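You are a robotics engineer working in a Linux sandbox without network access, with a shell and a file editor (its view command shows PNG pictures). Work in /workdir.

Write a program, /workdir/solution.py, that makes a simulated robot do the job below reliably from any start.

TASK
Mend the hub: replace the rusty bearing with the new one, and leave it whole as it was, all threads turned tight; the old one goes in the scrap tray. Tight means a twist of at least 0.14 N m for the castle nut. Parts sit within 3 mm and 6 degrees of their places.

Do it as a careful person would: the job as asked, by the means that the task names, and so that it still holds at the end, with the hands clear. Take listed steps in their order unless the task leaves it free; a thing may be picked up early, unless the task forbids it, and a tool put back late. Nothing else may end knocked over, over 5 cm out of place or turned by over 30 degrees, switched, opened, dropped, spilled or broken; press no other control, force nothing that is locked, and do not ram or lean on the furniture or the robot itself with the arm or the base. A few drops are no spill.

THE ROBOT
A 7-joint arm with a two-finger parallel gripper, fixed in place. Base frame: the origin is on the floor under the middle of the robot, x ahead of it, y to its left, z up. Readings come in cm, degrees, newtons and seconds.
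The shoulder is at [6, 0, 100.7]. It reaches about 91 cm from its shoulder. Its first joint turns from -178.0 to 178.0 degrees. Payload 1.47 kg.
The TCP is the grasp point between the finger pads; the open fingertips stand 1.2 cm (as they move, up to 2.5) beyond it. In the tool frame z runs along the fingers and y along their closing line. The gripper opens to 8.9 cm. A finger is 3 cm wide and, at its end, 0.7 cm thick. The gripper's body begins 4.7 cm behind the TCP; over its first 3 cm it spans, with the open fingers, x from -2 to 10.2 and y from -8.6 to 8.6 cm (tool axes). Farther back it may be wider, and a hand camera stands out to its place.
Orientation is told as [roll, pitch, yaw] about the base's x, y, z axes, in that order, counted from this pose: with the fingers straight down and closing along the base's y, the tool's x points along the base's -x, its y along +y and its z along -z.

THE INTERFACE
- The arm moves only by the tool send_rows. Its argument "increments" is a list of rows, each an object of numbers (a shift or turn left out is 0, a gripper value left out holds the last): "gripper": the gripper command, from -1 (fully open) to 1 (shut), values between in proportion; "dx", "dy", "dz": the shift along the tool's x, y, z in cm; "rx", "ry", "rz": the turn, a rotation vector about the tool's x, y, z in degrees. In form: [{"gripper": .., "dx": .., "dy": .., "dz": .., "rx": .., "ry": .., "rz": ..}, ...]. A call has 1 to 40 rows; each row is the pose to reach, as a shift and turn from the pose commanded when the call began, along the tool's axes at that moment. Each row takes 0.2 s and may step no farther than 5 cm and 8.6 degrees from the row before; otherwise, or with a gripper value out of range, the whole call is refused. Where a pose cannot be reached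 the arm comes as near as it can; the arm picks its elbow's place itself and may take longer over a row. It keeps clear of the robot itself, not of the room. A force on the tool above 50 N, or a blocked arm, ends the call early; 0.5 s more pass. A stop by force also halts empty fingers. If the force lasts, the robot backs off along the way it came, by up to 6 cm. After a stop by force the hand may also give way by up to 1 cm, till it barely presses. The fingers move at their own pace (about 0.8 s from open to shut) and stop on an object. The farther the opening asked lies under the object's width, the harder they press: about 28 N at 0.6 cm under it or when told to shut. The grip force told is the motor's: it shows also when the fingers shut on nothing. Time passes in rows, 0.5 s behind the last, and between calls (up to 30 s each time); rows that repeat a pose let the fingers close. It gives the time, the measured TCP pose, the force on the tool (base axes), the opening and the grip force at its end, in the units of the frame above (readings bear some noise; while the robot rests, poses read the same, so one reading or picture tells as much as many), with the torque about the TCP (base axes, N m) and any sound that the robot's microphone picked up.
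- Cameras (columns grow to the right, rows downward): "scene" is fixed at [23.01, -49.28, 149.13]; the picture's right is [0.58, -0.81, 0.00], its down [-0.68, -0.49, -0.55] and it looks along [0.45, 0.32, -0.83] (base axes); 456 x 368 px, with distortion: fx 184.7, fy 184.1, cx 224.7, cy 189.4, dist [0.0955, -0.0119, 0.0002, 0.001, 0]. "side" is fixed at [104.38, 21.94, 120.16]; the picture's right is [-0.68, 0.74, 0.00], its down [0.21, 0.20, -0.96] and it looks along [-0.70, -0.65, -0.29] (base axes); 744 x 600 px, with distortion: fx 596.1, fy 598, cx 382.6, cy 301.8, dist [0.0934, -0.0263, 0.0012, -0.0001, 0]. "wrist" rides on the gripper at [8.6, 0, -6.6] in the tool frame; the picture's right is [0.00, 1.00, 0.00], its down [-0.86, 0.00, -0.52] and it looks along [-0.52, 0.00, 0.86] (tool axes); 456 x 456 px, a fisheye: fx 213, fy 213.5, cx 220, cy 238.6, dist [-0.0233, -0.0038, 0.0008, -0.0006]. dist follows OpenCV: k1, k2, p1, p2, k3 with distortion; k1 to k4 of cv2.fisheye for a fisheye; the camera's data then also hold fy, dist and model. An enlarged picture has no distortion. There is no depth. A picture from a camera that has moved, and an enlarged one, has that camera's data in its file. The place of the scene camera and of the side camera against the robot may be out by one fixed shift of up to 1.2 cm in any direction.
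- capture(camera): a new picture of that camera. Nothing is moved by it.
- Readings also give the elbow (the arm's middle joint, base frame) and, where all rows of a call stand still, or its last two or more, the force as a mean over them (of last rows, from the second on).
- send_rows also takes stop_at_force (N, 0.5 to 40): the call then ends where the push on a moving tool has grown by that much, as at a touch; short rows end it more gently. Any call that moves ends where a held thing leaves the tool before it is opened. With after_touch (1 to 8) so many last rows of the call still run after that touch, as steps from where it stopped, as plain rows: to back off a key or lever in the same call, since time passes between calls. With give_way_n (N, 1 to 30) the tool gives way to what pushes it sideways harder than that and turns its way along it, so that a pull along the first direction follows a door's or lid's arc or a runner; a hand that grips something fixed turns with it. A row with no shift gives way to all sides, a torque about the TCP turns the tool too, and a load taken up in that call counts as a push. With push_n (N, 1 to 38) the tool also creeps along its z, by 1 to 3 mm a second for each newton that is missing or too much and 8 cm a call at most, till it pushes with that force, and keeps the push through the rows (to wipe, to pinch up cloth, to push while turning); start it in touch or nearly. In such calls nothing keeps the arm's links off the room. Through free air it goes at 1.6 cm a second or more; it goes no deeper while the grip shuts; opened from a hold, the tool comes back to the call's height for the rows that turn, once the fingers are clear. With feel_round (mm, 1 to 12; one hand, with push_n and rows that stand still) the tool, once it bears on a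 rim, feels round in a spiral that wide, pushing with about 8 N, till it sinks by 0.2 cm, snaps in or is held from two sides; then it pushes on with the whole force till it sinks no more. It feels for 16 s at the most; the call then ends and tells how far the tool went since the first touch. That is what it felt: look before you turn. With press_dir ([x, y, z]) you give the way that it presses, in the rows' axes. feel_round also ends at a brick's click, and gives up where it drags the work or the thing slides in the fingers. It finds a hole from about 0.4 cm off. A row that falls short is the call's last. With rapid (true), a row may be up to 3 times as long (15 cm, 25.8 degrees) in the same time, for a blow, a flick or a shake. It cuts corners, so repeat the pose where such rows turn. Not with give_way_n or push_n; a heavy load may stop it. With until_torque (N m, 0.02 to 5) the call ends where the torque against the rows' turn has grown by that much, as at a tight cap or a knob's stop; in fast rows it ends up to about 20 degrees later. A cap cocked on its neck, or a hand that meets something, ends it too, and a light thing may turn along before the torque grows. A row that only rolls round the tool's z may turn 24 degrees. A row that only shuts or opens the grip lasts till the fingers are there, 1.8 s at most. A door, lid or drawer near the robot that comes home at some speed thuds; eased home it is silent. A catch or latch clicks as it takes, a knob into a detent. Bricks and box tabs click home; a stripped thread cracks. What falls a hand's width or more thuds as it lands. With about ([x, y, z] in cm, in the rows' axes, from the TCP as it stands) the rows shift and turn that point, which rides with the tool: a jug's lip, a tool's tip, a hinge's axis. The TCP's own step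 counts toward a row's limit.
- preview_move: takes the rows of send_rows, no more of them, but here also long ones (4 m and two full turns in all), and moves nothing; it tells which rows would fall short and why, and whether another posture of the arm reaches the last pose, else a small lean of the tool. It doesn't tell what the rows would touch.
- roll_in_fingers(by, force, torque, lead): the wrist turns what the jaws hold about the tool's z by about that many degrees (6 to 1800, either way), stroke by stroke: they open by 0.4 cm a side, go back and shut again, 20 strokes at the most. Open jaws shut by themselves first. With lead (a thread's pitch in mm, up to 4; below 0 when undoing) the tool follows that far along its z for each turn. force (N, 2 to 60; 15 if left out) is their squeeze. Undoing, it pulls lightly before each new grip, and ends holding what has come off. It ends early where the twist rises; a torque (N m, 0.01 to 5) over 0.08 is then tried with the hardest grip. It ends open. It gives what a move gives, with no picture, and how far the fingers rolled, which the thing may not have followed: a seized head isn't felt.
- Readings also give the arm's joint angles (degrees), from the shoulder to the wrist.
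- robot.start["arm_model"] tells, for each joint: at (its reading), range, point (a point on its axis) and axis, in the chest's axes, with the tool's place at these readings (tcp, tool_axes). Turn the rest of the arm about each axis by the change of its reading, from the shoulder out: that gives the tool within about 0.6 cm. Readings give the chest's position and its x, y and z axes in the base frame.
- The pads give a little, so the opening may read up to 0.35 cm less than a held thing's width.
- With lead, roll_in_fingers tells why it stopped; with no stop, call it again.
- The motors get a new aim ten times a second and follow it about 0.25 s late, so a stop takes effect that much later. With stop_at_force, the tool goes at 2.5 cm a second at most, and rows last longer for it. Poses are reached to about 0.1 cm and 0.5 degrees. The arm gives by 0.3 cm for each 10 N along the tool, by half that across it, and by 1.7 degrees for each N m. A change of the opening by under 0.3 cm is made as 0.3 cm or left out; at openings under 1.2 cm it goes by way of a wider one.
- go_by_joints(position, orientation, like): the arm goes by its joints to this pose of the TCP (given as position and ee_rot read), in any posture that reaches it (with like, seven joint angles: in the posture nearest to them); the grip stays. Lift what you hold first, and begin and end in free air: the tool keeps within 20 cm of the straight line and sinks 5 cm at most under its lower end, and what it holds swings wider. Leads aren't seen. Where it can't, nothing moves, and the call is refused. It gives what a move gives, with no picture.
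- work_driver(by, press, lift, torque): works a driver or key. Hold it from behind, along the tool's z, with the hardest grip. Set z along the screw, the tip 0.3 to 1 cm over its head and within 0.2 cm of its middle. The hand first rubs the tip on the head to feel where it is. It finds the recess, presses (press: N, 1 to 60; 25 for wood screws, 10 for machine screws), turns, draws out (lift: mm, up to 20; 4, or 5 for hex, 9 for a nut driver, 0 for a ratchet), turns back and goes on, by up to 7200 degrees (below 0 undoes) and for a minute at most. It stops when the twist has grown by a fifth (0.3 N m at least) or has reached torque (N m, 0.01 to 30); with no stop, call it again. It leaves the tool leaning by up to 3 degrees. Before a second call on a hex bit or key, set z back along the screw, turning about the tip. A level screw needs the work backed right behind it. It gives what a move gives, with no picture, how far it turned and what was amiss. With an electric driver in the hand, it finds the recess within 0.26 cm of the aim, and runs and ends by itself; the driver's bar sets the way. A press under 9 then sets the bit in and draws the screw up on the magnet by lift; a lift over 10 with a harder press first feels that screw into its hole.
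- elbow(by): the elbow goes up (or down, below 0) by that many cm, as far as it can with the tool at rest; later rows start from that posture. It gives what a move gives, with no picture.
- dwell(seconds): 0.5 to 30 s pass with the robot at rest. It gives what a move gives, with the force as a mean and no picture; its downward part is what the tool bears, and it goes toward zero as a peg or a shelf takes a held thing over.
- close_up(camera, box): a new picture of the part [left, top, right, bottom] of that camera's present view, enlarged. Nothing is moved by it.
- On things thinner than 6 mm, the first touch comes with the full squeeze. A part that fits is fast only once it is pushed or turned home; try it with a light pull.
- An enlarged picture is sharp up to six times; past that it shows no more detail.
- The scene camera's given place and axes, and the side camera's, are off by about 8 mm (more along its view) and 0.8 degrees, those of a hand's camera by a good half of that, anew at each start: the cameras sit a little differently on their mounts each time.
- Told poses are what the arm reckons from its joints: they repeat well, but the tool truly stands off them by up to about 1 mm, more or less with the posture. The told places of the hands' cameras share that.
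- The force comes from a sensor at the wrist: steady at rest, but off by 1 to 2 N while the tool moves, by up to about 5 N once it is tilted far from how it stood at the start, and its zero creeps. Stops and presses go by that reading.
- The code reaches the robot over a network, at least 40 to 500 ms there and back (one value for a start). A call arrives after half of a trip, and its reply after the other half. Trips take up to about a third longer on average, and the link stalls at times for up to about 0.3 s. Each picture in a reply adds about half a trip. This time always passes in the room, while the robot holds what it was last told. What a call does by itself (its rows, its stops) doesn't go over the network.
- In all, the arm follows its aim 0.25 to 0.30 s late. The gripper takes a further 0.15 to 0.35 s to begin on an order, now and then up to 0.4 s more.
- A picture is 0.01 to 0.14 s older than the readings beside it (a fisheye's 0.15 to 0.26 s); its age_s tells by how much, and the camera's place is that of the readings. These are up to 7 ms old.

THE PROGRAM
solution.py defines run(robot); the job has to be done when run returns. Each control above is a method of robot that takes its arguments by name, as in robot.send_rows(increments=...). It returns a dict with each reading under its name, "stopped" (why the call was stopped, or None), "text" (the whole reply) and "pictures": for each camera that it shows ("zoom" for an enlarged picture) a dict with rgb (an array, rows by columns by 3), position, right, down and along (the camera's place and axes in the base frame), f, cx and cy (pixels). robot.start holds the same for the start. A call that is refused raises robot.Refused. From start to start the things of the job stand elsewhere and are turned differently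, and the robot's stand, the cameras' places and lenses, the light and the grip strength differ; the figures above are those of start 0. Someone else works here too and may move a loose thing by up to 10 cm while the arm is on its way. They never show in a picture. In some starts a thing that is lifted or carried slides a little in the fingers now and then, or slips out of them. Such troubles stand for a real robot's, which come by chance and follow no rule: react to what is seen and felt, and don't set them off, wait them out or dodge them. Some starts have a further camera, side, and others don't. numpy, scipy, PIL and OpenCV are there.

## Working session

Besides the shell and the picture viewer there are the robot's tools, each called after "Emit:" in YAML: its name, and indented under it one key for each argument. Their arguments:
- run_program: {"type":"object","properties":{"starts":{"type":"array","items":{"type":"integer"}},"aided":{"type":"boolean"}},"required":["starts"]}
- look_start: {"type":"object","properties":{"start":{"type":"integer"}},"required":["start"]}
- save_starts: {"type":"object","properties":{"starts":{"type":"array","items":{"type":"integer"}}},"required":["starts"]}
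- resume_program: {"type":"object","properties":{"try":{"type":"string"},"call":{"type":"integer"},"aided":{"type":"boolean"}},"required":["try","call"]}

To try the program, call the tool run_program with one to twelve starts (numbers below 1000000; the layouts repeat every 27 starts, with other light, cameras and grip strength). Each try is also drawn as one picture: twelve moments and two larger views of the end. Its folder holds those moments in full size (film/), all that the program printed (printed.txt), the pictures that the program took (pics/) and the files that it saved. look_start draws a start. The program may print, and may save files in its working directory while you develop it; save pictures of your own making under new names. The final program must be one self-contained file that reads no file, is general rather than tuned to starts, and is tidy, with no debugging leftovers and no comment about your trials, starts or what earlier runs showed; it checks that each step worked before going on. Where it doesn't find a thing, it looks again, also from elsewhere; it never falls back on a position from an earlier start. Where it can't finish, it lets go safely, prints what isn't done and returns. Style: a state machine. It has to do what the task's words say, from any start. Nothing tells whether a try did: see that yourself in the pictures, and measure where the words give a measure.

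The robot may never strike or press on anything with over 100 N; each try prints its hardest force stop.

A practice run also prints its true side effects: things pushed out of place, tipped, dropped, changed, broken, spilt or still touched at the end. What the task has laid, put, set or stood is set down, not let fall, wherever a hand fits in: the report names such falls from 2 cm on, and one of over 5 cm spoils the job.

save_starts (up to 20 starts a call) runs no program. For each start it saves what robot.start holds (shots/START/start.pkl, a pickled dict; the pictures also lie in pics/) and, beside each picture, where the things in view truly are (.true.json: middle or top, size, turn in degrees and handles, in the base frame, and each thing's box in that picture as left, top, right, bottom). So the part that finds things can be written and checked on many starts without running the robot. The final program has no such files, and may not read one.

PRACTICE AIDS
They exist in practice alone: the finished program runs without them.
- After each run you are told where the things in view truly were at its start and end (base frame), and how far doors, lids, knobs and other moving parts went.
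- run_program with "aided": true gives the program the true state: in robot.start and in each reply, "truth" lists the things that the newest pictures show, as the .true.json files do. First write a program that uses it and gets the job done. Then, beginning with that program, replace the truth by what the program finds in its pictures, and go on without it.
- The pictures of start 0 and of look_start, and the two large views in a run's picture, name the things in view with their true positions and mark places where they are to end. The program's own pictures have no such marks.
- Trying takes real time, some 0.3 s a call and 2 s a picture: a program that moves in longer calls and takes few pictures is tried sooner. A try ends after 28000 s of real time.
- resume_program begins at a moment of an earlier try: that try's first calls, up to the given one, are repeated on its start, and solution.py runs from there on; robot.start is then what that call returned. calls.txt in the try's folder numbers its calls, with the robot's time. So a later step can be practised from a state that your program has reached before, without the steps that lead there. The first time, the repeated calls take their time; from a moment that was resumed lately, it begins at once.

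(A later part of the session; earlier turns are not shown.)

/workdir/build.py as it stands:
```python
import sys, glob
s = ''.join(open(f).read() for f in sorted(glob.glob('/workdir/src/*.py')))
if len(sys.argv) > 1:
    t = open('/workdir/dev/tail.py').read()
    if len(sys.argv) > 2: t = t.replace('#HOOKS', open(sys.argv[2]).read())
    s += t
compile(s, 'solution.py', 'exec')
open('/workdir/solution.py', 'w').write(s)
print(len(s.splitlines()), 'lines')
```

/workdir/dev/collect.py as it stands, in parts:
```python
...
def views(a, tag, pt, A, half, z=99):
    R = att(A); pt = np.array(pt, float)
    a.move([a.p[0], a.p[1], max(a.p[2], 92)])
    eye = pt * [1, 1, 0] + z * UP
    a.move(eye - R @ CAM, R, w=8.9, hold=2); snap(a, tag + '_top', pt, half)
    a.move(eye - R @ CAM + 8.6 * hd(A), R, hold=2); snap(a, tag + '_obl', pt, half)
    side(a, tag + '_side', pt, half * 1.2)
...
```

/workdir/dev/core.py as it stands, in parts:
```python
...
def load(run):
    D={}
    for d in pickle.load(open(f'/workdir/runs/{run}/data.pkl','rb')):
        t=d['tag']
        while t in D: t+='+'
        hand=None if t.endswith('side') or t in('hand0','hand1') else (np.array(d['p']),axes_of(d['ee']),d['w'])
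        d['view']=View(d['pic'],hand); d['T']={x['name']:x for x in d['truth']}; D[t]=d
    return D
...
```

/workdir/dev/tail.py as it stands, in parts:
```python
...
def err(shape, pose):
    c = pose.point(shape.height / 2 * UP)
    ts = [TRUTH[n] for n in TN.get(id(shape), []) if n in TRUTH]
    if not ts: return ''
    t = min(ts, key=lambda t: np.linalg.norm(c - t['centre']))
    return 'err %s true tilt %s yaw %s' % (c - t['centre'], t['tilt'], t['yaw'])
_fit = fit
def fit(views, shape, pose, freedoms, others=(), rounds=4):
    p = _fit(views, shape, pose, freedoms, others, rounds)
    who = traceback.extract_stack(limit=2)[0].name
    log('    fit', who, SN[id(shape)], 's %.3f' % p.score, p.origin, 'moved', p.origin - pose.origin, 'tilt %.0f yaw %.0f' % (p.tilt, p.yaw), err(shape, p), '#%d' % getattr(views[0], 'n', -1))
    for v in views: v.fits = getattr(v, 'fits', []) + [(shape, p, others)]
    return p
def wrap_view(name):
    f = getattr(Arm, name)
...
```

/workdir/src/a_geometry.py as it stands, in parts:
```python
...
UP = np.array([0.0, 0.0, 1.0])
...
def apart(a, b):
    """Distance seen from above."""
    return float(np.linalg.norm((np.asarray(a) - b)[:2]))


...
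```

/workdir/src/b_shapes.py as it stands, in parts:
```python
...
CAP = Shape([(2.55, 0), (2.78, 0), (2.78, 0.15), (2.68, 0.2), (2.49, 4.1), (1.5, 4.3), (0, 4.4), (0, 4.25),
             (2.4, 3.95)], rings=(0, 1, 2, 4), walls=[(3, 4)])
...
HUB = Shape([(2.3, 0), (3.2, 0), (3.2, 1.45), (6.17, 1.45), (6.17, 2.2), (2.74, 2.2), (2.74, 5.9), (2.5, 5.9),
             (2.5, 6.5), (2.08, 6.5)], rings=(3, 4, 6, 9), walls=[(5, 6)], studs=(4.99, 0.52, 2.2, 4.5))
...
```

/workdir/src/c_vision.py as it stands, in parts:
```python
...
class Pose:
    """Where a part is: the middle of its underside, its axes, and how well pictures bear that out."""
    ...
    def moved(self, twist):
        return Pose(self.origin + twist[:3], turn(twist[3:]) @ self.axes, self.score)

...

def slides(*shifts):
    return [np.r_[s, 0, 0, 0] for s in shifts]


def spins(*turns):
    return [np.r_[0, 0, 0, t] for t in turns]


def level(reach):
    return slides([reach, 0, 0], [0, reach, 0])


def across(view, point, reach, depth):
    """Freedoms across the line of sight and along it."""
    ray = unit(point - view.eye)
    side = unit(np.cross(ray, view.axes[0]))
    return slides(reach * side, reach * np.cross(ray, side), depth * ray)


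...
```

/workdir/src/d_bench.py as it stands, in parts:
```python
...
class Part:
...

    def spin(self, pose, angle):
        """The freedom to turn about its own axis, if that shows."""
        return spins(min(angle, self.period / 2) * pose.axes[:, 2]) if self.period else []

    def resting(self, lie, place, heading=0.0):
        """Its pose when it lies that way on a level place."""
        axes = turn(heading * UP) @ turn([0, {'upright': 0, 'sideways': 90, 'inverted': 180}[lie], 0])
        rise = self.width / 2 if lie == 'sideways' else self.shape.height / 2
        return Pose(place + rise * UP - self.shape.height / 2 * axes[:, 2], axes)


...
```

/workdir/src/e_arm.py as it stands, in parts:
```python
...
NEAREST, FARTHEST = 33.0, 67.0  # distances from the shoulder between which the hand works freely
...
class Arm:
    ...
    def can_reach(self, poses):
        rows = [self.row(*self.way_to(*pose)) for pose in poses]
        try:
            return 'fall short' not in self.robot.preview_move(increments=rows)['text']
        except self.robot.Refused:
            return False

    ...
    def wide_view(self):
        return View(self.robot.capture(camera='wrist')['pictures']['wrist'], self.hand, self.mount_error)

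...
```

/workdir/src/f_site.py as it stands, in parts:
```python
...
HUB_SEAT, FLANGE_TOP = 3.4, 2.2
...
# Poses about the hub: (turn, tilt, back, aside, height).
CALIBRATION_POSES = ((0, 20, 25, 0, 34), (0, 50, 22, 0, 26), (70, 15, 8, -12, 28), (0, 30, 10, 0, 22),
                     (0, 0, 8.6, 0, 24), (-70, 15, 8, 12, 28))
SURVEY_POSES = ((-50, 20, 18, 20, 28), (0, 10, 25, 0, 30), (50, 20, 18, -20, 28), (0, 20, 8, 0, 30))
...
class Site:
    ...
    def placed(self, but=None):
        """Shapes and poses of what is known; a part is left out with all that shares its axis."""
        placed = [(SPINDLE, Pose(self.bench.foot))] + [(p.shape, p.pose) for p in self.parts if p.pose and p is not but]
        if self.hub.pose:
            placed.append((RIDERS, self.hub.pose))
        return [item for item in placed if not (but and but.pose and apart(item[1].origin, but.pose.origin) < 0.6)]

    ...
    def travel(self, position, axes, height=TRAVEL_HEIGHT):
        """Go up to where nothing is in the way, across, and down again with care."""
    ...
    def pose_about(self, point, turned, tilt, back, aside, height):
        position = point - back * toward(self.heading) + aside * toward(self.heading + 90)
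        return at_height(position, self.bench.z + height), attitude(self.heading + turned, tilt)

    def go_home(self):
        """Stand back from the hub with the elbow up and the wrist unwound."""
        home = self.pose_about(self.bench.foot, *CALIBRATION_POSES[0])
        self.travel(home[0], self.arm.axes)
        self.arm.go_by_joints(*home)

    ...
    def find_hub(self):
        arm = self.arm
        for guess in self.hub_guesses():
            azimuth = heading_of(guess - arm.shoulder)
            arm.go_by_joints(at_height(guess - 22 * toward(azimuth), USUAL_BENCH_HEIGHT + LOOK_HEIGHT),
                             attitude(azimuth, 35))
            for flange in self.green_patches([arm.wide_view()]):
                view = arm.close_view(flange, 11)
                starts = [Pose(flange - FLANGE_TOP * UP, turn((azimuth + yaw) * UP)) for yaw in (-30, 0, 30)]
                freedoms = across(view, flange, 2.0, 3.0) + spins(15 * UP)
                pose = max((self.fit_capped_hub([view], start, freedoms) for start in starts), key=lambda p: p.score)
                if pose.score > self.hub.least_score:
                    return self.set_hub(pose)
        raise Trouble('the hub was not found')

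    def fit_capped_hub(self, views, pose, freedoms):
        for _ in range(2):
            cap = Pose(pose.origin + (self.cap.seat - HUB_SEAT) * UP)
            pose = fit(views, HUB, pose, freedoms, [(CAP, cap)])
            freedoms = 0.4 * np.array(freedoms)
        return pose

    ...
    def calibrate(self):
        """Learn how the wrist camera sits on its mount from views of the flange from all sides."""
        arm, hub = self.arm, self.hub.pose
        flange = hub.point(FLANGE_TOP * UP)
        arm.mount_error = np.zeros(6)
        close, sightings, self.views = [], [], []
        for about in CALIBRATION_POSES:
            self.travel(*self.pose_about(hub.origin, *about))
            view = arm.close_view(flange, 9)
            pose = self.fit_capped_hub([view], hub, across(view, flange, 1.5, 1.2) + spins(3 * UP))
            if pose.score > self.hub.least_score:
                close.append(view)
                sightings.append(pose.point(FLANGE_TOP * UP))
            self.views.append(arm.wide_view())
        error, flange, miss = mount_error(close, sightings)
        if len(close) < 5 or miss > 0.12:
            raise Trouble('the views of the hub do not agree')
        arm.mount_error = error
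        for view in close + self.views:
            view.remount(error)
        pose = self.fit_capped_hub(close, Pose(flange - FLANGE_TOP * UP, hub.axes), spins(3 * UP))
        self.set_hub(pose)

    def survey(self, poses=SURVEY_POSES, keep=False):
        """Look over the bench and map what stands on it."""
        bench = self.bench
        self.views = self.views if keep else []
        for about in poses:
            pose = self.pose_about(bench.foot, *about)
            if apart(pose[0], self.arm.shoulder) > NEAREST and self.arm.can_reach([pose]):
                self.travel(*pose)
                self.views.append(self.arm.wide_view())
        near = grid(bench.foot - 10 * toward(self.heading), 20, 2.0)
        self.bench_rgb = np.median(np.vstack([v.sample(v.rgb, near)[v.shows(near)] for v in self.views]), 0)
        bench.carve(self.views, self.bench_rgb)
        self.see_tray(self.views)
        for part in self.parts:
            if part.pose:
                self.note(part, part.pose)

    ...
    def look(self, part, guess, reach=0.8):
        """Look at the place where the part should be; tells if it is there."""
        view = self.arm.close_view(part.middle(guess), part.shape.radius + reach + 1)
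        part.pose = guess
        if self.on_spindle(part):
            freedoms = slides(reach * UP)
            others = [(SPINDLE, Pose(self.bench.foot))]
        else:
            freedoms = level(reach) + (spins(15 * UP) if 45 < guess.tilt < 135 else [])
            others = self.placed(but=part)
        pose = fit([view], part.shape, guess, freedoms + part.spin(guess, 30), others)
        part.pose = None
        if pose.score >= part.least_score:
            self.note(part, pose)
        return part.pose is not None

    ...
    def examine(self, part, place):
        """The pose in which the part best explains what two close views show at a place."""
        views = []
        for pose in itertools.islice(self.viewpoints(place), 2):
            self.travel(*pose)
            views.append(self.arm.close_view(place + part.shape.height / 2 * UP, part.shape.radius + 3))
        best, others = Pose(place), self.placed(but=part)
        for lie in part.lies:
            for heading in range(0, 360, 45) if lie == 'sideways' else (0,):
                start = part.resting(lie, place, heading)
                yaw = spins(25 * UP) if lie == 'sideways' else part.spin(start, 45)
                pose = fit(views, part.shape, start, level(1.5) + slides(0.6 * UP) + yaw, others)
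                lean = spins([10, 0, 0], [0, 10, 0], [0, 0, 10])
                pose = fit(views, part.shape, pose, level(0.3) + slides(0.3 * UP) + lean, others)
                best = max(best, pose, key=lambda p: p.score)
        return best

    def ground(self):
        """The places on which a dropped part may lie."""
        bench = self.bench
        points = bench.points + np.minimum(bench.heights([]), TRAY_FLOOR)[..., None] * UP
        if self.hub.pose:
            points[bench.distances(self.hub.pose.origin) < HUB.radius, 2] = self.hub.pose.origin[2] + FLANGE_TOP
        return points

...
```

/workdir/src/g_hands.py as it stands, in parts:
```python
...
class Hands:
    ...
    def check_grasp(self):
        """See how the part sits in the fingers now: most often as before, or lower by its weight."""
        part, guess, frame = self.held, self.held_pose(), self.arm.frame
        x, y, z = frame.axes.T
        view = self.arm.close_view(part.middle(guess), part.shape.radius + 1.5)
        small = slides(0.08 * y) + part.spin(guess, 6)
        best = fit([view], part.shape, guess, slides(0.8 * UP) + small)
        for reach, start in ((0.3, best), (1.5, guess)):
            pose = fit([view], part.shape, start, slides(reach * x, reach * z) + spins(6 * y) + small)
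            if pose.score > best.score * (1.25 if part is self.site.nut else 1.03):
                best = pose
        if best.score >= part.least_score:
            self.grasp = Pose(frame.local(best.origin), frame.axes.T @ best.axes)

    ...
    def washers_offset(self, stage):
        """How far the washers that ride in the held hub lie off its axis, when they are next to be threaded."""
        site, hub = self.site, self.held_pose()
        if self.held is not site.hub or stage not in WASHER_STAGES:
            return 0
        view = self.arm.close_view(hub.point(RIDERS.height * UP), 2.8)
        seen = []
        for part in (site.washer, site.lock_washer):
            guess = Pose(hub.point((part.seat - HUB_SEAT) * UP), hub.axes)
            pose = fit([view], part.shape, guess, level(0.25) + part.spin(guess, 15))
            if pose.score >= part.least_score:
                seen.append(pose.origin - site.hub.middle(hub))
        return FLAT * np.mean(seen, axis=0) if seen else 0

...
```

```bash
cd /workdir && grep go_b runs/023_start10/log.txt | cut -c1-200; grep -h joints runs/020_*/log.txt | head -12; python - <<'E'
p='/workdir/src/c_vision.py'; s=open(p).read()
s=s.replace('''def slides(''','''def best_of(poses):
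    return max(poses, key=lambda pose: pose.score)


def fit_turned(views, shape, pose, freedoms, period, others=()):
    """The same for a shape that may stand turned about its axis, and looks alike after each period."""
    if not period:
        return fit(views, shape, pose, freedoms, others)
    axis = pose.axes[:, 2]
    starts = [pose.moved(np.r_[0, 0, 0, angle * axis]) for angle in np.arange(-period / 2, period / 2, 10)]
    return best_of(fit(views, shape, start, freedoms + spins(5 * axis), others) for start in starts)


def slides(''')
open(p,'w').write(s)

p='/workdir/src/d_bench.py'; s=open(p).read()
a=s.index('    def spin(self'); b=s.index('    def resting')
s=s[:a]+s[b:]
open(p,'w').write(s)

p='/workdir/src/f_site.py'; s=open(p).read()
a=s.index("                starts = [Pose(flange"); b=s.index("                if pose.score > self.hub.least_score:\n                    return self.set_hub")
s=s[:a]+'''                pose = self.fit_capped_hub([view], Pose(flange - FLANGE_TOP * UP), across(view, flange, 2.0, 3.0))
                pose = fit_turned([view], HUB, pose, level(0.1), self.hub.period, [(CAP, self.cap_on(pose))])
'''+s[b:]
s=s.replace('''    def fit_capped_hub(self, views, pose, freedoms):
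        for _ in range(2):
            cap = Pose(pose.origin + (self.cap.seat - HUB_SEAT) * UP)
            pose = fit(views, HUB, pose, freedoms, [(CAP, cap)])
''','''    def cap_on(self, hub_pose):
        return Pose(hub_pose.origin + (self.cap.seat - HUB_SEAT) * UP)

    def fit_capped_hub(self, views, pose, freedoms):
        for _ in range(2):
            pose = fit(views, HUB, pose, freedoms, [(CAP, self.cap_on(pose))])
''')
s=s.replace('''        for about in CALIBRATION_POSES:
            self.travel(*self.pose_about(hub.origin, *about))
            view''','''        for _ in self.tour(CALIBRATION_POSES):
            view''')
s=s.replace('''        for about in poses:
            pose = self.pose_about(bench.foot, *about)
            if apart(pose[0], self.arm.shoulder) > NEAREST and self.arm.can_reach([pose]):
                self.travel(*pose)
                self.views.append(self.arm.wide_view())
''','''        self.views += [self.arm.wide_view() for _ in self.tour(poses)]
''')
s=s.replace('''    def go_home(self):''','''    def tour(self, poses):
        """Go to each of these poses about the hub that the arm can reach."""
        for about in poses:
            pose = self.pose_about(self.bench.foot, *about)
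            if apart(pose[0], self.arm.shoulder) > NEAREST and self.arm.can_reach([pose]):
                self.travel(*pose)
                yield pose

    def go_home(self):''')
s=s.replace("(70, 15, 8, -12, 28)","(65, 20, 12, -13, 27)").replace("(-70, 15, 8, 12, 28)","(-65, 20, 12, 13, 27)")
s=s.replace('''        pose = fit([view], part.shape, guess, freedoms + part.spin(guess, 30), others)
''','''        pose = fit_turned([view], part.shape, guess, freedoms, part.period * (guess.tilt % 135 < 45), others)
''').replace("spins(15 * UP) if 45","spins(8 * UP) if 45")
a=s.index("        best, others = Pose(place)"); b=s.index("    def ground(")
s=s[:a]+'''        others, rough = self.placed(but=part), []
        for lie in part.lies:
            headings = range(0, 360, 20) if lie == 'sideways' else range(0, int(part.period) or 1, 15)
            freedoms = level(1.5) + slides(0.5 * UP) + spins(8 * UP)
            rough.append(best_of(fit(views, part.shape, part.resting(lie, place, h), freedoms, others) for h in headings))
        freedoms = level(0.3) + slides(0.3 * UP) + spins([8, 0, 0], [0, 8, 0], [0, 0, 6])
        return best_of(fit(views, part.shape, pose, freedoms, others) for pose in rough)

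'''+s[b:]
open(p,'w').write(s)

p='/workdir/src/g_hands.py'; s=open(p).read()
s=s.replace("small = slides(0.08 * y) + part.spin(guess, 6)","small = slides(0.08 * y) + (spins(4 * guess.axes[:, 2]) if part.period else [])")
s=s.replace("pose = fit([view], part.shape, guess, level(0.25) + part.spin(guess, 15))","pose = fit_turned([view], part.shape, guess, level(0.25), part.period)")
open(p,'w').write(s)

p='/workdir/dev/tail.py'; s=open(p).read()
s=s.replace('''def fit(views, shape, pose, freedoms, others=(), rounds=4):
    p = _fit(views, shape, pose, freedoms, others, rounds)
    who = traceback.extract_stack(limit=2)[0].name
''','''_best = best_of
def best_of(poses):
    p = _best(poses); note_fit('best', *p.dev, p); return p
def fit(views, shape, pose, freedoms, others=(), rounds=4):
    p = _fit(views, shape, pose, freedoms, others, rounds)
    who = traceback.extract_stack(limit=2)[0].name
    p.dev = (views, shape, pose, others)
    if who != '<genexpr>': note_fit(who, *p.dev, p)
    return p
def note_fit(who, views, shape, pose, others, p):
''').replace('''[(shape, p, others)]
    return p
''','''[(shape, p, others)]
''')
open(p,'w').write(s)
E
python build.py dev
```

```text
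  go_b 0  t: 4.1 p [44.41,-19.9,108.0] r [-0.2,34.9,152.5] F [0.4,-0.7,-0.3] T [0.07,0.03,0.06] w 8.88 ff 0.1 j [-64.4,-39.8,30.9,141.4,34.9,42.5,-25.7] 
  go_b 0  t: 29.2 p [52.34,-9.16,107.57] r [-0.1,20.1,122.4] F [0.6,-0.5,-0.3] T [0.05,0.08,0.0] w 8.88 ff 0.0 j [-49.9,-15.8,40.4,116.4,-5.2,62.2,50.0] 
  go_b 0  t: 31.6 p [44.45,-19.91,107.99] r [0.0,35.0,152.6] F [0.6,-0.4,-0.3] T [0.03,0.06,0.02] w 8.88 ff 0.0 j [-64.5,-39.9,31.1,141.4,35.0,42.3,-25.8] 
  go_b 0  t: 57.3 p [51.14,-10.08,107.5] r [0.3,19.8,126.0] F [0.0,-0.5,-0.2] T [0.06,0.0,0.02] w 8.88 ff 0.0 j [-51.3,-19.1,39.2,119.2,-1.6,61.0,42.4] 
  go_b 0  t: 59.5 p [44.43,-19.9,107.93] r [-0.3,35.0,152.5] F [0.6,-0.8,-0.3] T [0.08,0.05,0.04] w 8.88 ff 0.0 j [-64.4,-39.8,30.9,141.5,35.1,42.4,-25.9] 
  go_b 0  t: 74.7 p [40.88,-33.09,107.5] r [-0.1,20.2,-173.8] F [0.3,-0.7,-0.4] T [0.09,0.03,0.04] w 8.88 ff 0.0 j [8.0,-16.1,-52.1,114.0,3.2,63.2,-51.7] 
  go_b 0  t: 77.2 p [44.41,-19.93,107.92] r [0.0,34.9,152.8] F [0.7,-0.9,0.1] T [0.1,0.09,0.05] w 8.88 ff 0.0 j [-64.3,-39.7,30.9,141.5,34.9,42.3,-26.0] 
  go_b 0  t: 104.1 p [52.2,-9.27,107.64] r [0.2,20.1,122.8] F [0.3,-0.3,-0.6] T [0.02,0.02,0.0] w 8.88 ff 0.1 j [-50.3,-16.1,40.5,116.5,-5.0,62.3,49.3] 
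  go_b 0  t: 106.5 p [44.48,-19.84,107.98] r [0.1,34.7,152.7] F [0.5,-0.5,-0.6] T [0.02,0.01,0.03] w 8.88 ff 0.0 j [-64.6,-39.8,31.2,141.2,34.7,42.7,-25.6] 
  go_b 0  t: 132.1 p [52.2,-9.32,107.6] r [0.0,20.0,123.2] F [0.4,-0.7,-0.1] T [0.09,0.05,0.01] w 8.88 ff 0.1 j [-50.2,-16.3,40.2,116.8,-4.6,62.0,48.6] 
joints [122.1, 48.9, -133.9, 151.2, 15.6, 20.4, 23.8]
joints [-42.3, -23.8, 25.4, 125.4, 1.0, 58.5, 27.1]
joints [37.6, 57.0, -130.6, 127.8, -123.3, -45.8, 158.4]
joints [-82.3, -26.2, 19.3, 128.1, -0.4, 58.6, 26.6]
joints [144.2, -22.0, -69.8, 122.8, 102.2, -72.5, -74.2]
joints [1.2, -22.9, 32.4, 123.0, 1.3, 59.8, 33.1]
joints [-39.4, -35.4, 7.8, 152.8, -29.3, 13.2, 39.7]
joints [-11.6, -21.3, -14.5, 125.1, -14.1, 57.3, 24.8]
joints [-31.5, -36.4, 19.2, 148.9, -36.7, 25.3, 61.4]
joints [-42.5, -23.8, 25.6, 125.3, 1.1, 58.5, 27.3]
joints [8.3, -49.9, 37.5, 151.9, -12.0, 31.2, 53.1]
joints [5.5, -31.6, 31.2, 128.7, 5.0, 62.4, 33.4]
1632 lines
```

Emit:
run_program:
  starts: [10]
  aided: true

```text
start 10: the program ran to its end; ended at 752 s after 386 calls; force stops 0; side effects: none; picture: runs/024_start10/film.png
truly, at the start (base frame, cm): new bearing middle [43.8, -31.6, 74.8], turned -38.0 degrees; flanged hub body middle [65.8, -30.4, 80.6], turned -135.0 degrees; dust cap middle [65.8, -30.4, 85.5], turned -135.0 degrees; scrap top [55.3, -42.9, 74.4], turned -148.0 degrees; finned cylinder middle [40.3, -19.1, 77.3], turned -45.0 degrees
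truly, at the end (base frame, cm): new bearing middle [46.2, -53.4, 74.8], turned -127.0 degrees; flanged hub body middle [55.8, -9.9, 77.2], turned -136.0 degrees; outer bearing middle [55.7, -9.8, 80.6], turned -135.0 degrees; spindle washer middle [55.8, -9.8, 81.6], turned -135.0 degrees; toothed lock washer middle [55.7, -9.8, 81.9], turned -136.0 degrees; castle nut middle [42.3, -40.4, 74.8], turned 45.0 degrees; dust cap middle [54.3, -27.9, 76.2], turned -131.0 degrees; rusty bearing middle [55.6, -42.8, 75.2], turned -135.0 degrees; scrap top [55.3, -42.9, 74.4], turned -148.0 degrees; finned cylinder middle [40.3, -19.1, 77.3], turned -45.0 degrees; copper head gasket middle [67.2, 2.2, 74.1], turned -125.0 degrees
Trouble with seating the new bearing: the spindle cannot be made out
Trouble with seating the new bearing: the spindle cannot be made out
Trouble with getting clear: it found no way there; nothing moved
Trouble with seating the new bearing: the spindle cannot be made out
Trouble with seating the new bearing: the spindle cannot be made out
Trouble with seating the new bearing: the spindle cannot be made out
Not done: seating the new bearing; putting the hub back; putting the outer bearing and the washers back; putting the castle nut back; tightening the castle nut; pressing the dust cap on
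```

```bash
cd /workdir && cat > dev/show.py <<'E'
import sys,pickle,cv2,numpy as np
# show.py run list-of-numbers|a-b|map
d=pickle.load(open(f'/workdir/runs/{sys.argv[1]}/shots.pkl','rb'))
ims=[]
for a in sys.argv[2:]:
    if a=='map':
        h=d['heights']; ims.append(cv2.resize(cv2.applyColorMap(np.clip(h[::-1,::-1]*18+(h[::-1,::-1]>0)*20,0,255).astype(np.uint8),cv2.COLORMAP_TURBO),(300,300),interpolation=cv2.INTER_NEAREST)); continue
    r=range(int(a.split('-')[0]),int(a.split('-')[-1])+1)
    ims+=[cv2.resize(cv2.imdecode(np.frombuffer(d['ims'][i],np.uint8),1),(300,300)) for i in r if i<len(d['ims'])]
n=min(5,len(ims))
while len(ims)%n: ims.append(np.zeros_like(ims[0]))
cv2.imwrite('/workdir/pics/s.png',np.vstack([np.hstack(ims[i:i+n]) for i in range(0,len(ims),n)]))
E
grep -v "^  send" runs/024_start10/log.txt | cut -c1-190 | sed 's/true tilt/tt/' | awk '/Trouble with seating/{c++} c<1' | grep -v "fit_capped\|check_grasp" | cut -c1-170
```

```text
STATE find_hub t 0.0
  go_b 0  t: 4.1 p [44.41,-19.9,108.0] r [-0.2,34.9,152.5] F [0.4,-0.7,-0.3] T [0.07,0.03,0.06] w 8.88 ff 0.1 j [-64.4,-39.8,30.9,141.4,34.9,42.5,-25.7] 
    fit best hub s 0.533 [ 65.83 -30.28  76.92] moved [0. 0. 0.] tilt 0 yaw -45 err [ 0.03  0.12 -0.43] tt 0 yaw -135.0 #2
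 > calibrate t 4.1
   foot [ 65.76 -30.42  74.01] heading -45.0756571123377 mount [ 0.37 -0.17 -0.49 -0.46 -0.09  0.24]
STATE map_bench t 22.8
 > survey t 22.8
 > see_tray [10] t 33.8
 < see_tray True
   tray [ 55.44 -42.81  74.01] 32.735225677490234 {'name': 'scrap', 'top': [55.3, -42.9, 74.4], 'size': [12.4, 10.4], 'yaw': -148.0}
 > search new bearing t 33.8
 > likely_places new bearing steel t 33.8
 < likely_places [[44.3, -31.4, 74.4], [67.8, -13.9, 74.4], [75.8, -6.4, 74.4], [66.3, -23.9, 74.4], [59.3, -30.4, 74.4], [85.3, -37.4, 74.4]]
 > examine new bearing [ 44.26 -31.42  74.41] t 33.8
    fit best brg s 0.705 [ 43.84 -31.63  73.94] moved [-0.42 -0.22 -0.48] tilt 0 yaw -3 err [ 0.04 -0.03 -0.06] tt 0 yaw -38.0 #19
    fit best brg s 0.306 [ 43.8  -31.64  76.9 ] moved [-0.46 -0.23  0.88] tilt 180 yaw -177 err [ 0.   -0.04  1.3 ] tt 0 yaw -38.0 #19
    fit best brg s 0.156 [ 44.54 -31.42  77.15] moved [ 0.69 -0.7   0.51] tilt 90 yaw -54 err [ 1.21 -0.46  2.35] tt 0 yaw -38.0 #19
    fit best brg s 0.710 [ 43.82 -31.63  73.93] moved [-0.02  0.   -0.  ] tilt 1 yaw -2 err [ 0.03 -0.03 -0.07] tt 0 yaw -38.0 #19
STATE take_cap_off t 44.2
 > pick dust cap 0.0 t 44.2
 > straddle dust cap 0.0 t 44.2
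 > see_axis 0.0 t 44.2
   foot [ 65.78 -30.45  74.01] heading -45.0756571123377 mount [ 0.37 -0.17 -0.49 -0.46 -0.09  0.24]
 > choose_way dust cap 0.0 t 49.2
 < choose_way Way(heading=np.float64(-45.0756571123377), tilt=0, spare=1.6)
    fit fit_turned cap s 0.517 [ 65.78 -30.45  83.32] moved [0. 0. 0.] tilt 0 yaw 0 err [-0.02 -0.05  0.02] tt 0 yaw -135.0 #22
 > choose_way dust cap 0.0 t 51.0
 < choose_way Way(heading=np.float64(-45.0756571123377), tilt=0, spare=1.6)
 > lift t 63.4
 > choose_place [40] (np.float64(-0.5), 0.0) t 65.1
 < choose_place (array([ 54.26, -27.92,  74.01]), -45.0756571123377)
 > descend [ 54.26 -27.92  74.01] -45.0756571123377 -0.5 [1] t 65.1
 < descend -0.08335453221451417
 > release t 83.8
    fit fit_turned cap s 0.414 [ 54.3  -27.94  74.01] moved [ 0.03 -0.03  0.  ] tilt 0 yaw -0 err [-0.   -0.04  0.01] tt 0 yaw -131.0 #26
 > look_from_above castle nut Pose[ 65.78 -30.45  85.46] t 87.8
    fit best nut s 0.275 [ 65.78 -30.45  85.45] moved [ 0.    0.   -0.01] tilt 0 yaw -14 err [-0.02 -0.05 -0.06] tt 0 yaw -135.0 #27
STATE take_nut_off t 91.6
 > pick castle nut 0.0 t 91.6
 > straddle castle nut 0.0 t 91.6
 > see_axis 0.0 t 91.6
   foot [ 65.64 -30.38  74.01] heading -45.0756571123377 mount [ 0.37 -0.17 -0.49 -0.46 -0.09  0.24]
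 > choose_way castle nut 0.0 t 93.4
 < choose_way Way(heading=np.float64(315.9673548077841), tilt=0, spare=1.6)
    fit best nut s 0.183 [ 65.64 -30.38  85.21] moved [ 0.    0.   -0.24] tilt 0 yaw -17 err [-0.16  0.02 -0.3 ] tt 0 yaw -135.0 #29
 > choose_way castle nut 0.0 t 95.0
 < choose_way Way(heading=np.float64(313.4102177576773), tilt=0, spare=1.6)
  roll 0  t: 170.7 p [65.78,-30.38,88.46] r [-0.8,0.4,-37.0] F [-0.1,-0.5,-0.3] mF [-0.11,-0.47,-0.43] T [0.07,-0.03,0.0] w 3.72 ff 0.1 j [-39.1,48.1,21.6,62.6,-17.3,72.8
  roll 0  t: 235.1 p [65.8,-30.43,88.8] r [-0.6,0.3,-37.2] F [0.3,-0.4,-0.2] mF [0.1,-0.35,-0.48] T [0.06,0.05,0.0] w 3.72 ff 0.0 j [-38.6,47.8,20.7,62.3,-16.5,72.9,-162.
  roll 0  t: 280.9 p [65.75,-30.42,89.57] r [-0.4,0.0,-37.0] F [-0.1,-0.3,-0.5] T [0.04,-0.02,0.0] w 2.4 ff 28.0 j [-38.8,46.9,20.7,62.6,-16.1,73.1,-162.5] fingers rolled
 > lift t 282.1
 > choose_place [40] (np.float64(0.0), 0.0) t 283.3
 < choose_place (array([ 42.26, -40.42,  74.01]), -45.0756571123377)
 > descend [ 42.26 -40.42  74.01] -45.0756571123377 0.0 [1] t 283.3
 < descend -0.12715953813584235
 > release t 308.6
    fit best nut s 0.288 [ 42.27 -40.45  74.01] moved [ 0.08 -0.06  0.  ] tilt 0 yaw -15 err [-0.03 -0.05  0.  ] tt 0 yaw 45.0 #33
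STATE take_hub_off t 312.4
 > pick hub 0.0 t 312.4
 > straddle hub 0.0 t 312.4
 > see_axis 0.0 t 312.4
    fit see_axis spindle s 0.646 [ 65.76 -30.44  74.01] moved [ 0.12 -0.06  0.  ] tilt 0 yaw 0  #34
   foot [ 65.76 -30.44  74.01] heading -45.0756571123377 mount [ 0.37 -0.17 -0.49 -0.46 -0.09  0.24]
 > choose_way hub 0.0 t 317.5
 < choose_way Way(heading=np.float64(-45.0756571123377), tilt=0, spare=1.6)
    fit best hub s 0.418 [ 65.76 -30.44  77.48] moved [0.   0.   0.07] tilt 0 yaw -45 err [ 0.16 -0.14  0.13] tt 0 yaw -135.0 #35
 > choose_way hub 0.0 t 320.5
 < choose_way Way(heading=np.float64(-44.93973882413392), tilt=0, spare=1.6)
 > lift t 335.2
 > choose_place [40] (np.float64(1.0), 0.0) t 337.6
 < choose_place (array([55.76, -9.92, 74.01]), -45.0756571123377)
 > descend [55.76 -9.92 74.01] -45.0756571123377 1.0 [1] t 337.6
 < descend 0.9251055026234809
 > release t 356.4
    fit best hub s 0.484 [55.81 -9.99 74.01] moved [-0.2   0.27  0.  ] tilt 0 yaw -46 err [ 0.01 -0.09  0.06] tt 0 yaw -136.0 #39
STATE scrap_old_bearing t 360.6
 > pick rusty bearing 0.0 t 360.6
 > straddle rusty bearing 0.0 t 360.6
 > see_axis 52.0 t 360.6
    fit see_axis spindle s 0.450 [ 65.77 -30.45  74.01] moved [ 0.01 -0.01  0.  ] tilt 0 yaw 0  #40
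   foot [ 65.77 -30.45  74.01] heading -45.0756571123377 mount [ 0.37 -0.17 -0.49 -0.46 -0.09  0.24]
 > choose_way rusty bearing 0.0 t 365.5
 < choose_way Way(heading=np.float64(-45.0756571123377), tilt=52.0, spare=1.6)
    fit fit_turned brg s 0.269 [ 65.77 -30.45  77.15] moved [ 0.    0.   -0.27] tilt 0 yaw 0 err [ 0.07 -0.05 -0.25] tt 0 yaw -135.0 #41
 > choose_way rusty bearing 0.0 t 370.1
 < choose_way Way(heading=np.float64(-45.0756571123377), tilt=52.0, spare=1.6)
 > lift t 383.8
 > see_tray [1] t 389.1
 < see_tray False
 > survey t 389.1
 > see_tray [4] t 402.0
 < see_tray True
   tray [ 55.49 -42.81  74.01] 32.47119140624999 {'name': 'scrap', 'top': [55.3, -42.9, 74.4], 'size': [12.4, 10.4], 'yaw': -148.0}
 > choose_place [3] (np.float64(52.0), 0.0) t 402.0
 < choose_place (array([ 55.49, -42.81,  74.41]), -45.0756571123377)
 > descend [ 55.49 -42.81  74.41] -45.0756571123377 52.0 [1] t 402.0
 < descend 0.0020933093155690585
 > release t 422.6
    fit fit_turned brg s 0.417 [ 55.56 -42.83  74.41] moved [-0.02  0.01  0.  ] tilt 0 yaw 0 err [-0.04 -0.03  0.01] tt 0 yaw -135.0 #50
 > go_home t 426.6
  go_b 0  t: 436.4 p [48.1,-12.77,108.0] r [0.2,20.0,134.9] F [0.7,-0.6,-0.1] T [0.07,0.09,0.0] w 6.0 ff 0.0 j [-42.3,-23.7,25.4,125.3,0.7,58.6,27.6] 
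STATE seat_new_bearing t 436.4
 > pick new bearing 52.0 t 436.4
 > straddle new bearing 52.0 t 436.4
 > choose_way new bearing 52.0 t 436.4
 < choose_way Way(heading=np.float64(44.9243428876623), tilt=52.0, spare=1.6)
    fit fit_turned brg s 0.731 [ 43.87 -31.61  73.93] moved [0.05 0.03 0.  ] tilt 1 yaw -2 err [ 0.08 -0.01 -0.07] tt 0 yaw -38.0 #51
 > choose_way new bearing 52.0 t 445.6
 < choose_way Way(heading=np.float64(44.9243428876623), tilt=52.0, spare=1.6)
 > lift t 458.9
 > mount 3.4 52.0 t 462.3
 > see_axis 52.0 3.77 18.0 t 462.3
    fit see_axis spindle s 0.157 [ 65.73 -30.51  74.01] moved [-0.05 -0.05  0.  ] tilt 0 yaw 0  #53
```

```bash
cd /workdir && python dev/show.py 024_start10 map 27-29 34-35 37-41 44 48 53 54; awk '/choose_place \[40\] \(np.float64\(1.0/{p=1} /scrap_old/{p=0} p' runs/024_start10/log.txt | cut -c1-200; grep -n "check_grasp" runs/024_start10/log.txt | head -30 | cut -c1-150
```

```text
 > choose_place [40] (np.float64(1.0), 0.0) t 337.6
 < choose_place (array([55.76, -9.92, 74.01]), -45.0756571123377)
 > descend [55.76 -9.92 74.01] -45.0756571123377 1.0 [1] t 337.6
  send 2  t: 339.2 p [65.84,-30.52,93.41] r [0.4,0.0,135.3] F [0.4,0.2,-6.2] T [-0.04,0.04,0.01] w 5.48 ff 23.7 j [-23.6,45.4,-6.2,56.5,4.2,78.4,15.9] 
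  send 9  t: 341.6 p [55.81,-10.12,93.55] r [-0.1,0.8,135.3] F [0.5,-0.3,-6.3] T [0.05,0.08,0.0] w 5.48 ff 23.0 j [-8.3,8.4,-3.2,112.2,0.1,58.7,33.2] 
  send 20 8.0 t: 346.2 p [55.84,-10.09,84.17] r [-0.1,0.8,135.2] F [0.2,-0.3,-6.1] T [0.05,0.04,0.0] w 5.48 ff 23.6 j [-8.3,16.2,-3.2,118.7,0.8,44.5,32.9] 
  send 10 7.0 t: 348.8 p [55.87,-10.1,82.94] r [-0.1,0.8,135.2] F [0.1,-0.2,-6.1] T [0.03,0.02,0.0] w 5.48 ff 23.4 j [-8.3,17.4,-3.1,119.2,0.9,42.7,32.8] 
    fit check_grasp hub s 0.260 [ 55.76 -10.    76.58] moved [-0.01 -0.01  0.43] tilt 0 yaw -45 err [-0.13  0.1   0.33] true tilt 9 yaw -135.0 #37
    fit check_grasp hub s 0.417 [ 56.14 -10.38  76.33] moved [ 0.37 -0.38 -0.25] tilt 6 yaw -45 err [ 0.01 -0.05  0.06] true tilt 9 yaw -135.0 #37
    fit check_grasp hub s 0.475 [ 56.24 -10.47  76.22] moved [ 0.48 -0.48  0.07] tilt 8 yaw -45 err [ 0.03 -0.05 -0.06] true tilt 9 yaw -135.0 #37
  send 2  t: 349.9 p [55.65,-9.93,82.93] r [-0.1,0.8,135.3] F [-0.2,0.1,-6.2] T [-0.02,-0.03,0.0] w 5.48 ff 23.6 j [-8.2,17.1,-3.1,119.7,0.8,42.5,33.0] 
  send 2  t: 350.9 p [55.74,-9.88,82.94] r [-0.1,0.8,134.8] F [0.1,0.0,-6.1] T [0.0,0.01,-0.01] w 5.48 ff 23.6 j [-8.1,17.2,-3.2,119.5,0.9,42.6,33.5] 
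  send 2  t: 351.9 p [55.65,-9.77,82.84] r [0.5,1.2,134.8] F [0.1,0.2,-5.9] T [-0.03,0.02,0.0] w 5.48 ff 22.8 j [-7.5,17.2,-3.4,119.8,-0.1,42.4,34.5] 
  send 2  t: 352.9 p [55.71,-9.92,82.95] r [0.0,1.2,134.7] F [-0.2,0.3,-5.7] T [-0.04,-0.02,0.0] w 5.48 ff 23.2 j [-7.9,17.0,-3.3,119.9,0.5,42.1,33.9] 
  send 5 8.0 t: 354.5 p [55.69,-9.93,81.38] r [0.0,1.2,134.7] F [0.2,-0.5,-6.7] T [0.08,0.04,0.01] w 5.48 ff 23.8 j [-7.9,18.7,-3.3,120.4,0.6,39.9,33.8] 
  send 15 7.0 t: 356.4 p [55.74,-9.89,81.01] r [0.1,1.0,134.8] F [0.0,0.4,-4.7] T [-0.03,0.08,0.02] w 5.48 ff 23.4 j [-7.9,19.3,-3.3,120.3,0.7,39.6,33.7] stopped in row 6: TOUCH
    fit check_grasp hub s 0.429 [ 56.08 -10.34  74.15] moved [-0.04 -0.04 -0.15] tilt 8 yaw -45 err [ 0.06 -0.1  -0.14] true tilt 7 yaw -136.0 #38
    fit check_grasp hub s 0.451 [ 56.01 -10.27  74.22] moved [-0.07  0.07  0.07] tilt 7 yaw -45 err [ 0.06 -0.08 -0.05] true tilt 7 yaw -136.0 #38
    fit check_grasp hub s 0.451 [ 56.01 -10.27  74.22] moved [-0.1   0.03 -0.07] tilt 7 yaw -45 err [ 0.05 -0.09 -0.05] true tilt 7 yaw -136.0 #38
 < descend 0.9251055026234809
 > release t 356.4
  send 3  t: 358.6 p [55.71,-9.86,81.09] r [0.0,1.1,134.7] F [0.0,0.2,0.1] mF [0.25,-0.12,-1.3] T [-0.03,0.0,0.0] w 6.88 ff 0.1 j [-7.9,19.2,-3.3,120.4,0.7,39.6,33.8] 
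  send 7  t: 360.6 p [55.7,-9.87,88.09] r [0.0,1.1,134.7] F [0.5,-0.1,0.1] T [0.02,0.08,0.0] w 6.88 ff 0.1 j [-7.6,12.0,-3.6,117.2,0.1,49.9,34.0] 
    fit best hub s 0.484 [55.81 -9.99 74.01] moved [-0.2   0.27  0.  ] tilt 0 yaw -46 err [ 0.01 -0.09  0.06] true tilt 0 yaw -136.0 #39
71:    fit check_grasp cap s 0.438 [ 65.74 -30.46  88.75] moved [ 0.01  0.01 -0.05] tilt 0 yaw -0 err [ 0.04 -0.06 -0.05] true tilt 0 yaw -135.0 #23
72:    fit check_grasp cap s 0.471 [ 65.71 -30.43  88.71] moved [-0.03  0.03 -0.05] tilt 0 yaw -0 err [ 0.   -0.02 -0.09] true tilt 0 yaw -135.0 #23
73:    fit check_grasp cap s 0.471 [ 65.72 -30.43  88.71] moved [-0.02  0.03 -0.09] tilt 0 yaw -0 err [ 0.   -0.02 -0.09] true tilt 0 yaw -135.0 #23
80:    fit check_grasp cap s 0.456 [ 54.25 -27.89  77.47] moved [-0.02 -0.02 -0.02] tilt 0 yaw -0 err [-0.06  0.01 -0.03] true tilt 0 yaw -131.0 #24
81:    fit check_grasp cap s 0.462 [ 54.27 -27.91  77.48] moved [ 0.02 -0.02  0.01] tilt 0 yaw -0 err [-0.04 -0.   -0.02] true tilt 0 yaw -131.0 #24
82:    fit check_grasp cap s 0.462 [ 54.27 -27.91  77.48] moved [-0.   -0.04 -0.01] tilt 0 yaw -0 err [-0.04 -0.   -0.02] true tilt 0 yaw -131.0 #24
89:    fit check_grasp cap s 0.468 [ 54.26 -27.92  73.94] moved [-0.01 -0.01 -0.02] tilt 0 yaw -0 err [-0.04 -0.02 -0.06] true tilt 0 yaw -131.0 #25
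90:    fit check_grasp cap s 0.471 [ 54.28 -27.93  73.95] moved [ 0.01 -0.01  0.01] tilt 0 yaw -0 err [-0.03 -0.03 -0.05] true tilt 0 yaw -131.0 #25
91:    fit check_grasp cap s 0.471 [ 54.27 -27.93  73.95] moved [ 0.   -0.02 -0.01] tilt 0 yaw -0 err [-0.03 -0.03 -0.05] true tilt 0 yaw -131.0 #25
125:    fit check_grasp nut s 0.267 [ 65.79 -30.34  89.26] moved [ 0.01  0.02 -0.02] tilt 0 yaw 173 err [-0.01 -0.04 -0.05] true tilt 1 yaw -127.0 #30
126:    fit check_grasp nut s 0.304 [ 65.87 -30.41  89.14] moved [ 0.09 -0.07 -0.12] tilt 0 yaw 173 err [ 0.08 -0.11 -0.17] true tilt 1 yaw -127.0 #30
127:    fit check_grasp nut s 0.269 [ 65.9  -30.43  89.13] moved [ 0.13 -0.07 -0.16] tilt 1 yaw 174 err [ 0.09 -0.12 -0.18] true tilt 1 yaw -127.0 #30
134:    fit check_grasp nut s 0.306 [ 42.3  -40.42  77.48] moved [0.02 0.02 0.03] tilt 0 yaw -15 err [ 0.   -0.02 -0.13] true tilt 1 yaw 45.0 #31
135:    fit check_grasp nut s 0.333 [ 42.24 -40.36  77.4 ] moved [-0.06  0.06 -0.09] tilt 0 yaw -15 err [-0.06  0.04 -0.21] true tilt 1 yaw 45.0 #31
136:    fit check_grasp nut s 0.328 [ 42.23 -40.35  77.39] moved [-0.05  0.08 -0.07] tilt 0 yaw -15 err [-0.07  0.05 -0.22] true tilt 1 yaw 45.0 #31
143:    fit check_grasp nut s 0.210 [ 42.19 -40.39  73.9 ] moved [ 0.01  0.01 -0.05] tilt 0 yaw -15 err [-0.1   0.01 -0.11] true tilt 1 yaw 45.0 #32
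144:    fit check_grasp nut s 0.218 [ 42.13 -40.33  73.82] moved [-0.06  0.06 -0.08] tilt 1 yaw -15 err [-0.17  0.07 -0.19] true tilt 1 yaw 45.0 #32
145:    fit check_grasp nut s 0.217 [ 42.14 -40.34  73.83] moved [-0.05  0.05 -0.11] tilt 1 yaw -15 err [-0.16  0.07 -0.18] true tilt 1 yaw 45.0 #32
178:    fit check_grasp hub s 0.360 [ 65.73 -30.53  86.47] moved [-0.   -0.   -0.14] tilt 1 yaw -45 err [ 0.05 -0.1  -0.08] true tilt 1 yaw -135.0 #36
179:    fit check_grasp hub s 0.451 [ 65.62 -30.41  86.43] moved [-0.11  0.11 -0.04] tilt 1 yaw -45 err [-0.02 -0.02 -0.12] true tilt 1 yaw -135.0 #36
180:    fit check_grasp hub s 0.437 [ 65.64 -30.4   86.41] moved [-0.09  0.12 -0.2 ] tilt 1 yaw -45 err [-0.   -0.01 -0.14] true tilt 1 yaw -135.0 #36
188:    fit check_grasp hub s 0.260 [ 55.76 -10.    76.58] moved [-0.01 -0.01  0.43] tilt 0 yaw -45 err [-0.13  0.1   0.33] true tilt 9 yaw -135.0 #37
189:    fit check_grasp hub s 0.417 [ 56.14 -10.38  76.33] moved [ 0.37 -0.38 -0.25] tilt 6 yaw -45 err [ 0.01 -0.05  0.06] true tilt 9 yaw -135.0 #37
190:    fit check_grasp hub s 0.475 [ 56.24 -10.47  76.22] moved [ 0.48 -0.48  0.07] tilt 8 yaw -45 err [ 0.03 -0.05 -0.06] true tilt 9 yaw -135.0 #37
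197:    fit check_grasp hub s 0.429 [ 56.08 -10.34  74.15] moved [-0.04 -0.04 -0.15] tilt 8 yaw -45 err [ 0.06 -0.1  -0.14] true tilt 7 yaw -136.0 #38
198:    fit check_grasp hub s 0.451 [ 56.01 -10.27  74.22] moved [-0.07  0.07  0.07] tilt 7 yaw -45 err [ 0.06 -0.08 -0.05] true tilt 7 yaw -136.0 #38
199:    fit check_grasp hub s 0.451 [ 56.01 -10.27  74.22] moved [-0.1   0.03 -0.07] tilt 7 yaw -45 err [ 0.05 -0.09 -0.05] true tilt 7 yaw -136.0 #38
231:    fit check_grasp brg s 0.265 [ 65.67 -30.51  90.04] moved [0.   0.   0.72] tilt 0 yaw 0 err [ 0.07 -0.11  0.44] true tilt 0 yaw -135.0 #42
232:    fit check_grasp brg s 0.485 [ 65.59 -30.45  89.49] moved [-0.07  0.06 -0.55] tilt 0 yaw 0 err [-0.01 -0.05 -0.11] true tilt 0 yaw -135.0 #42
233:    fit check_grasp brg s 0.484 [ 65.59 -30.44  89.5 ] moved [-0.08  0.06  0.18] tilt 0 yaw 0 err [-0.01 -0.05 -0.1 ] true tilt 0 yaw -135.0 #42
```

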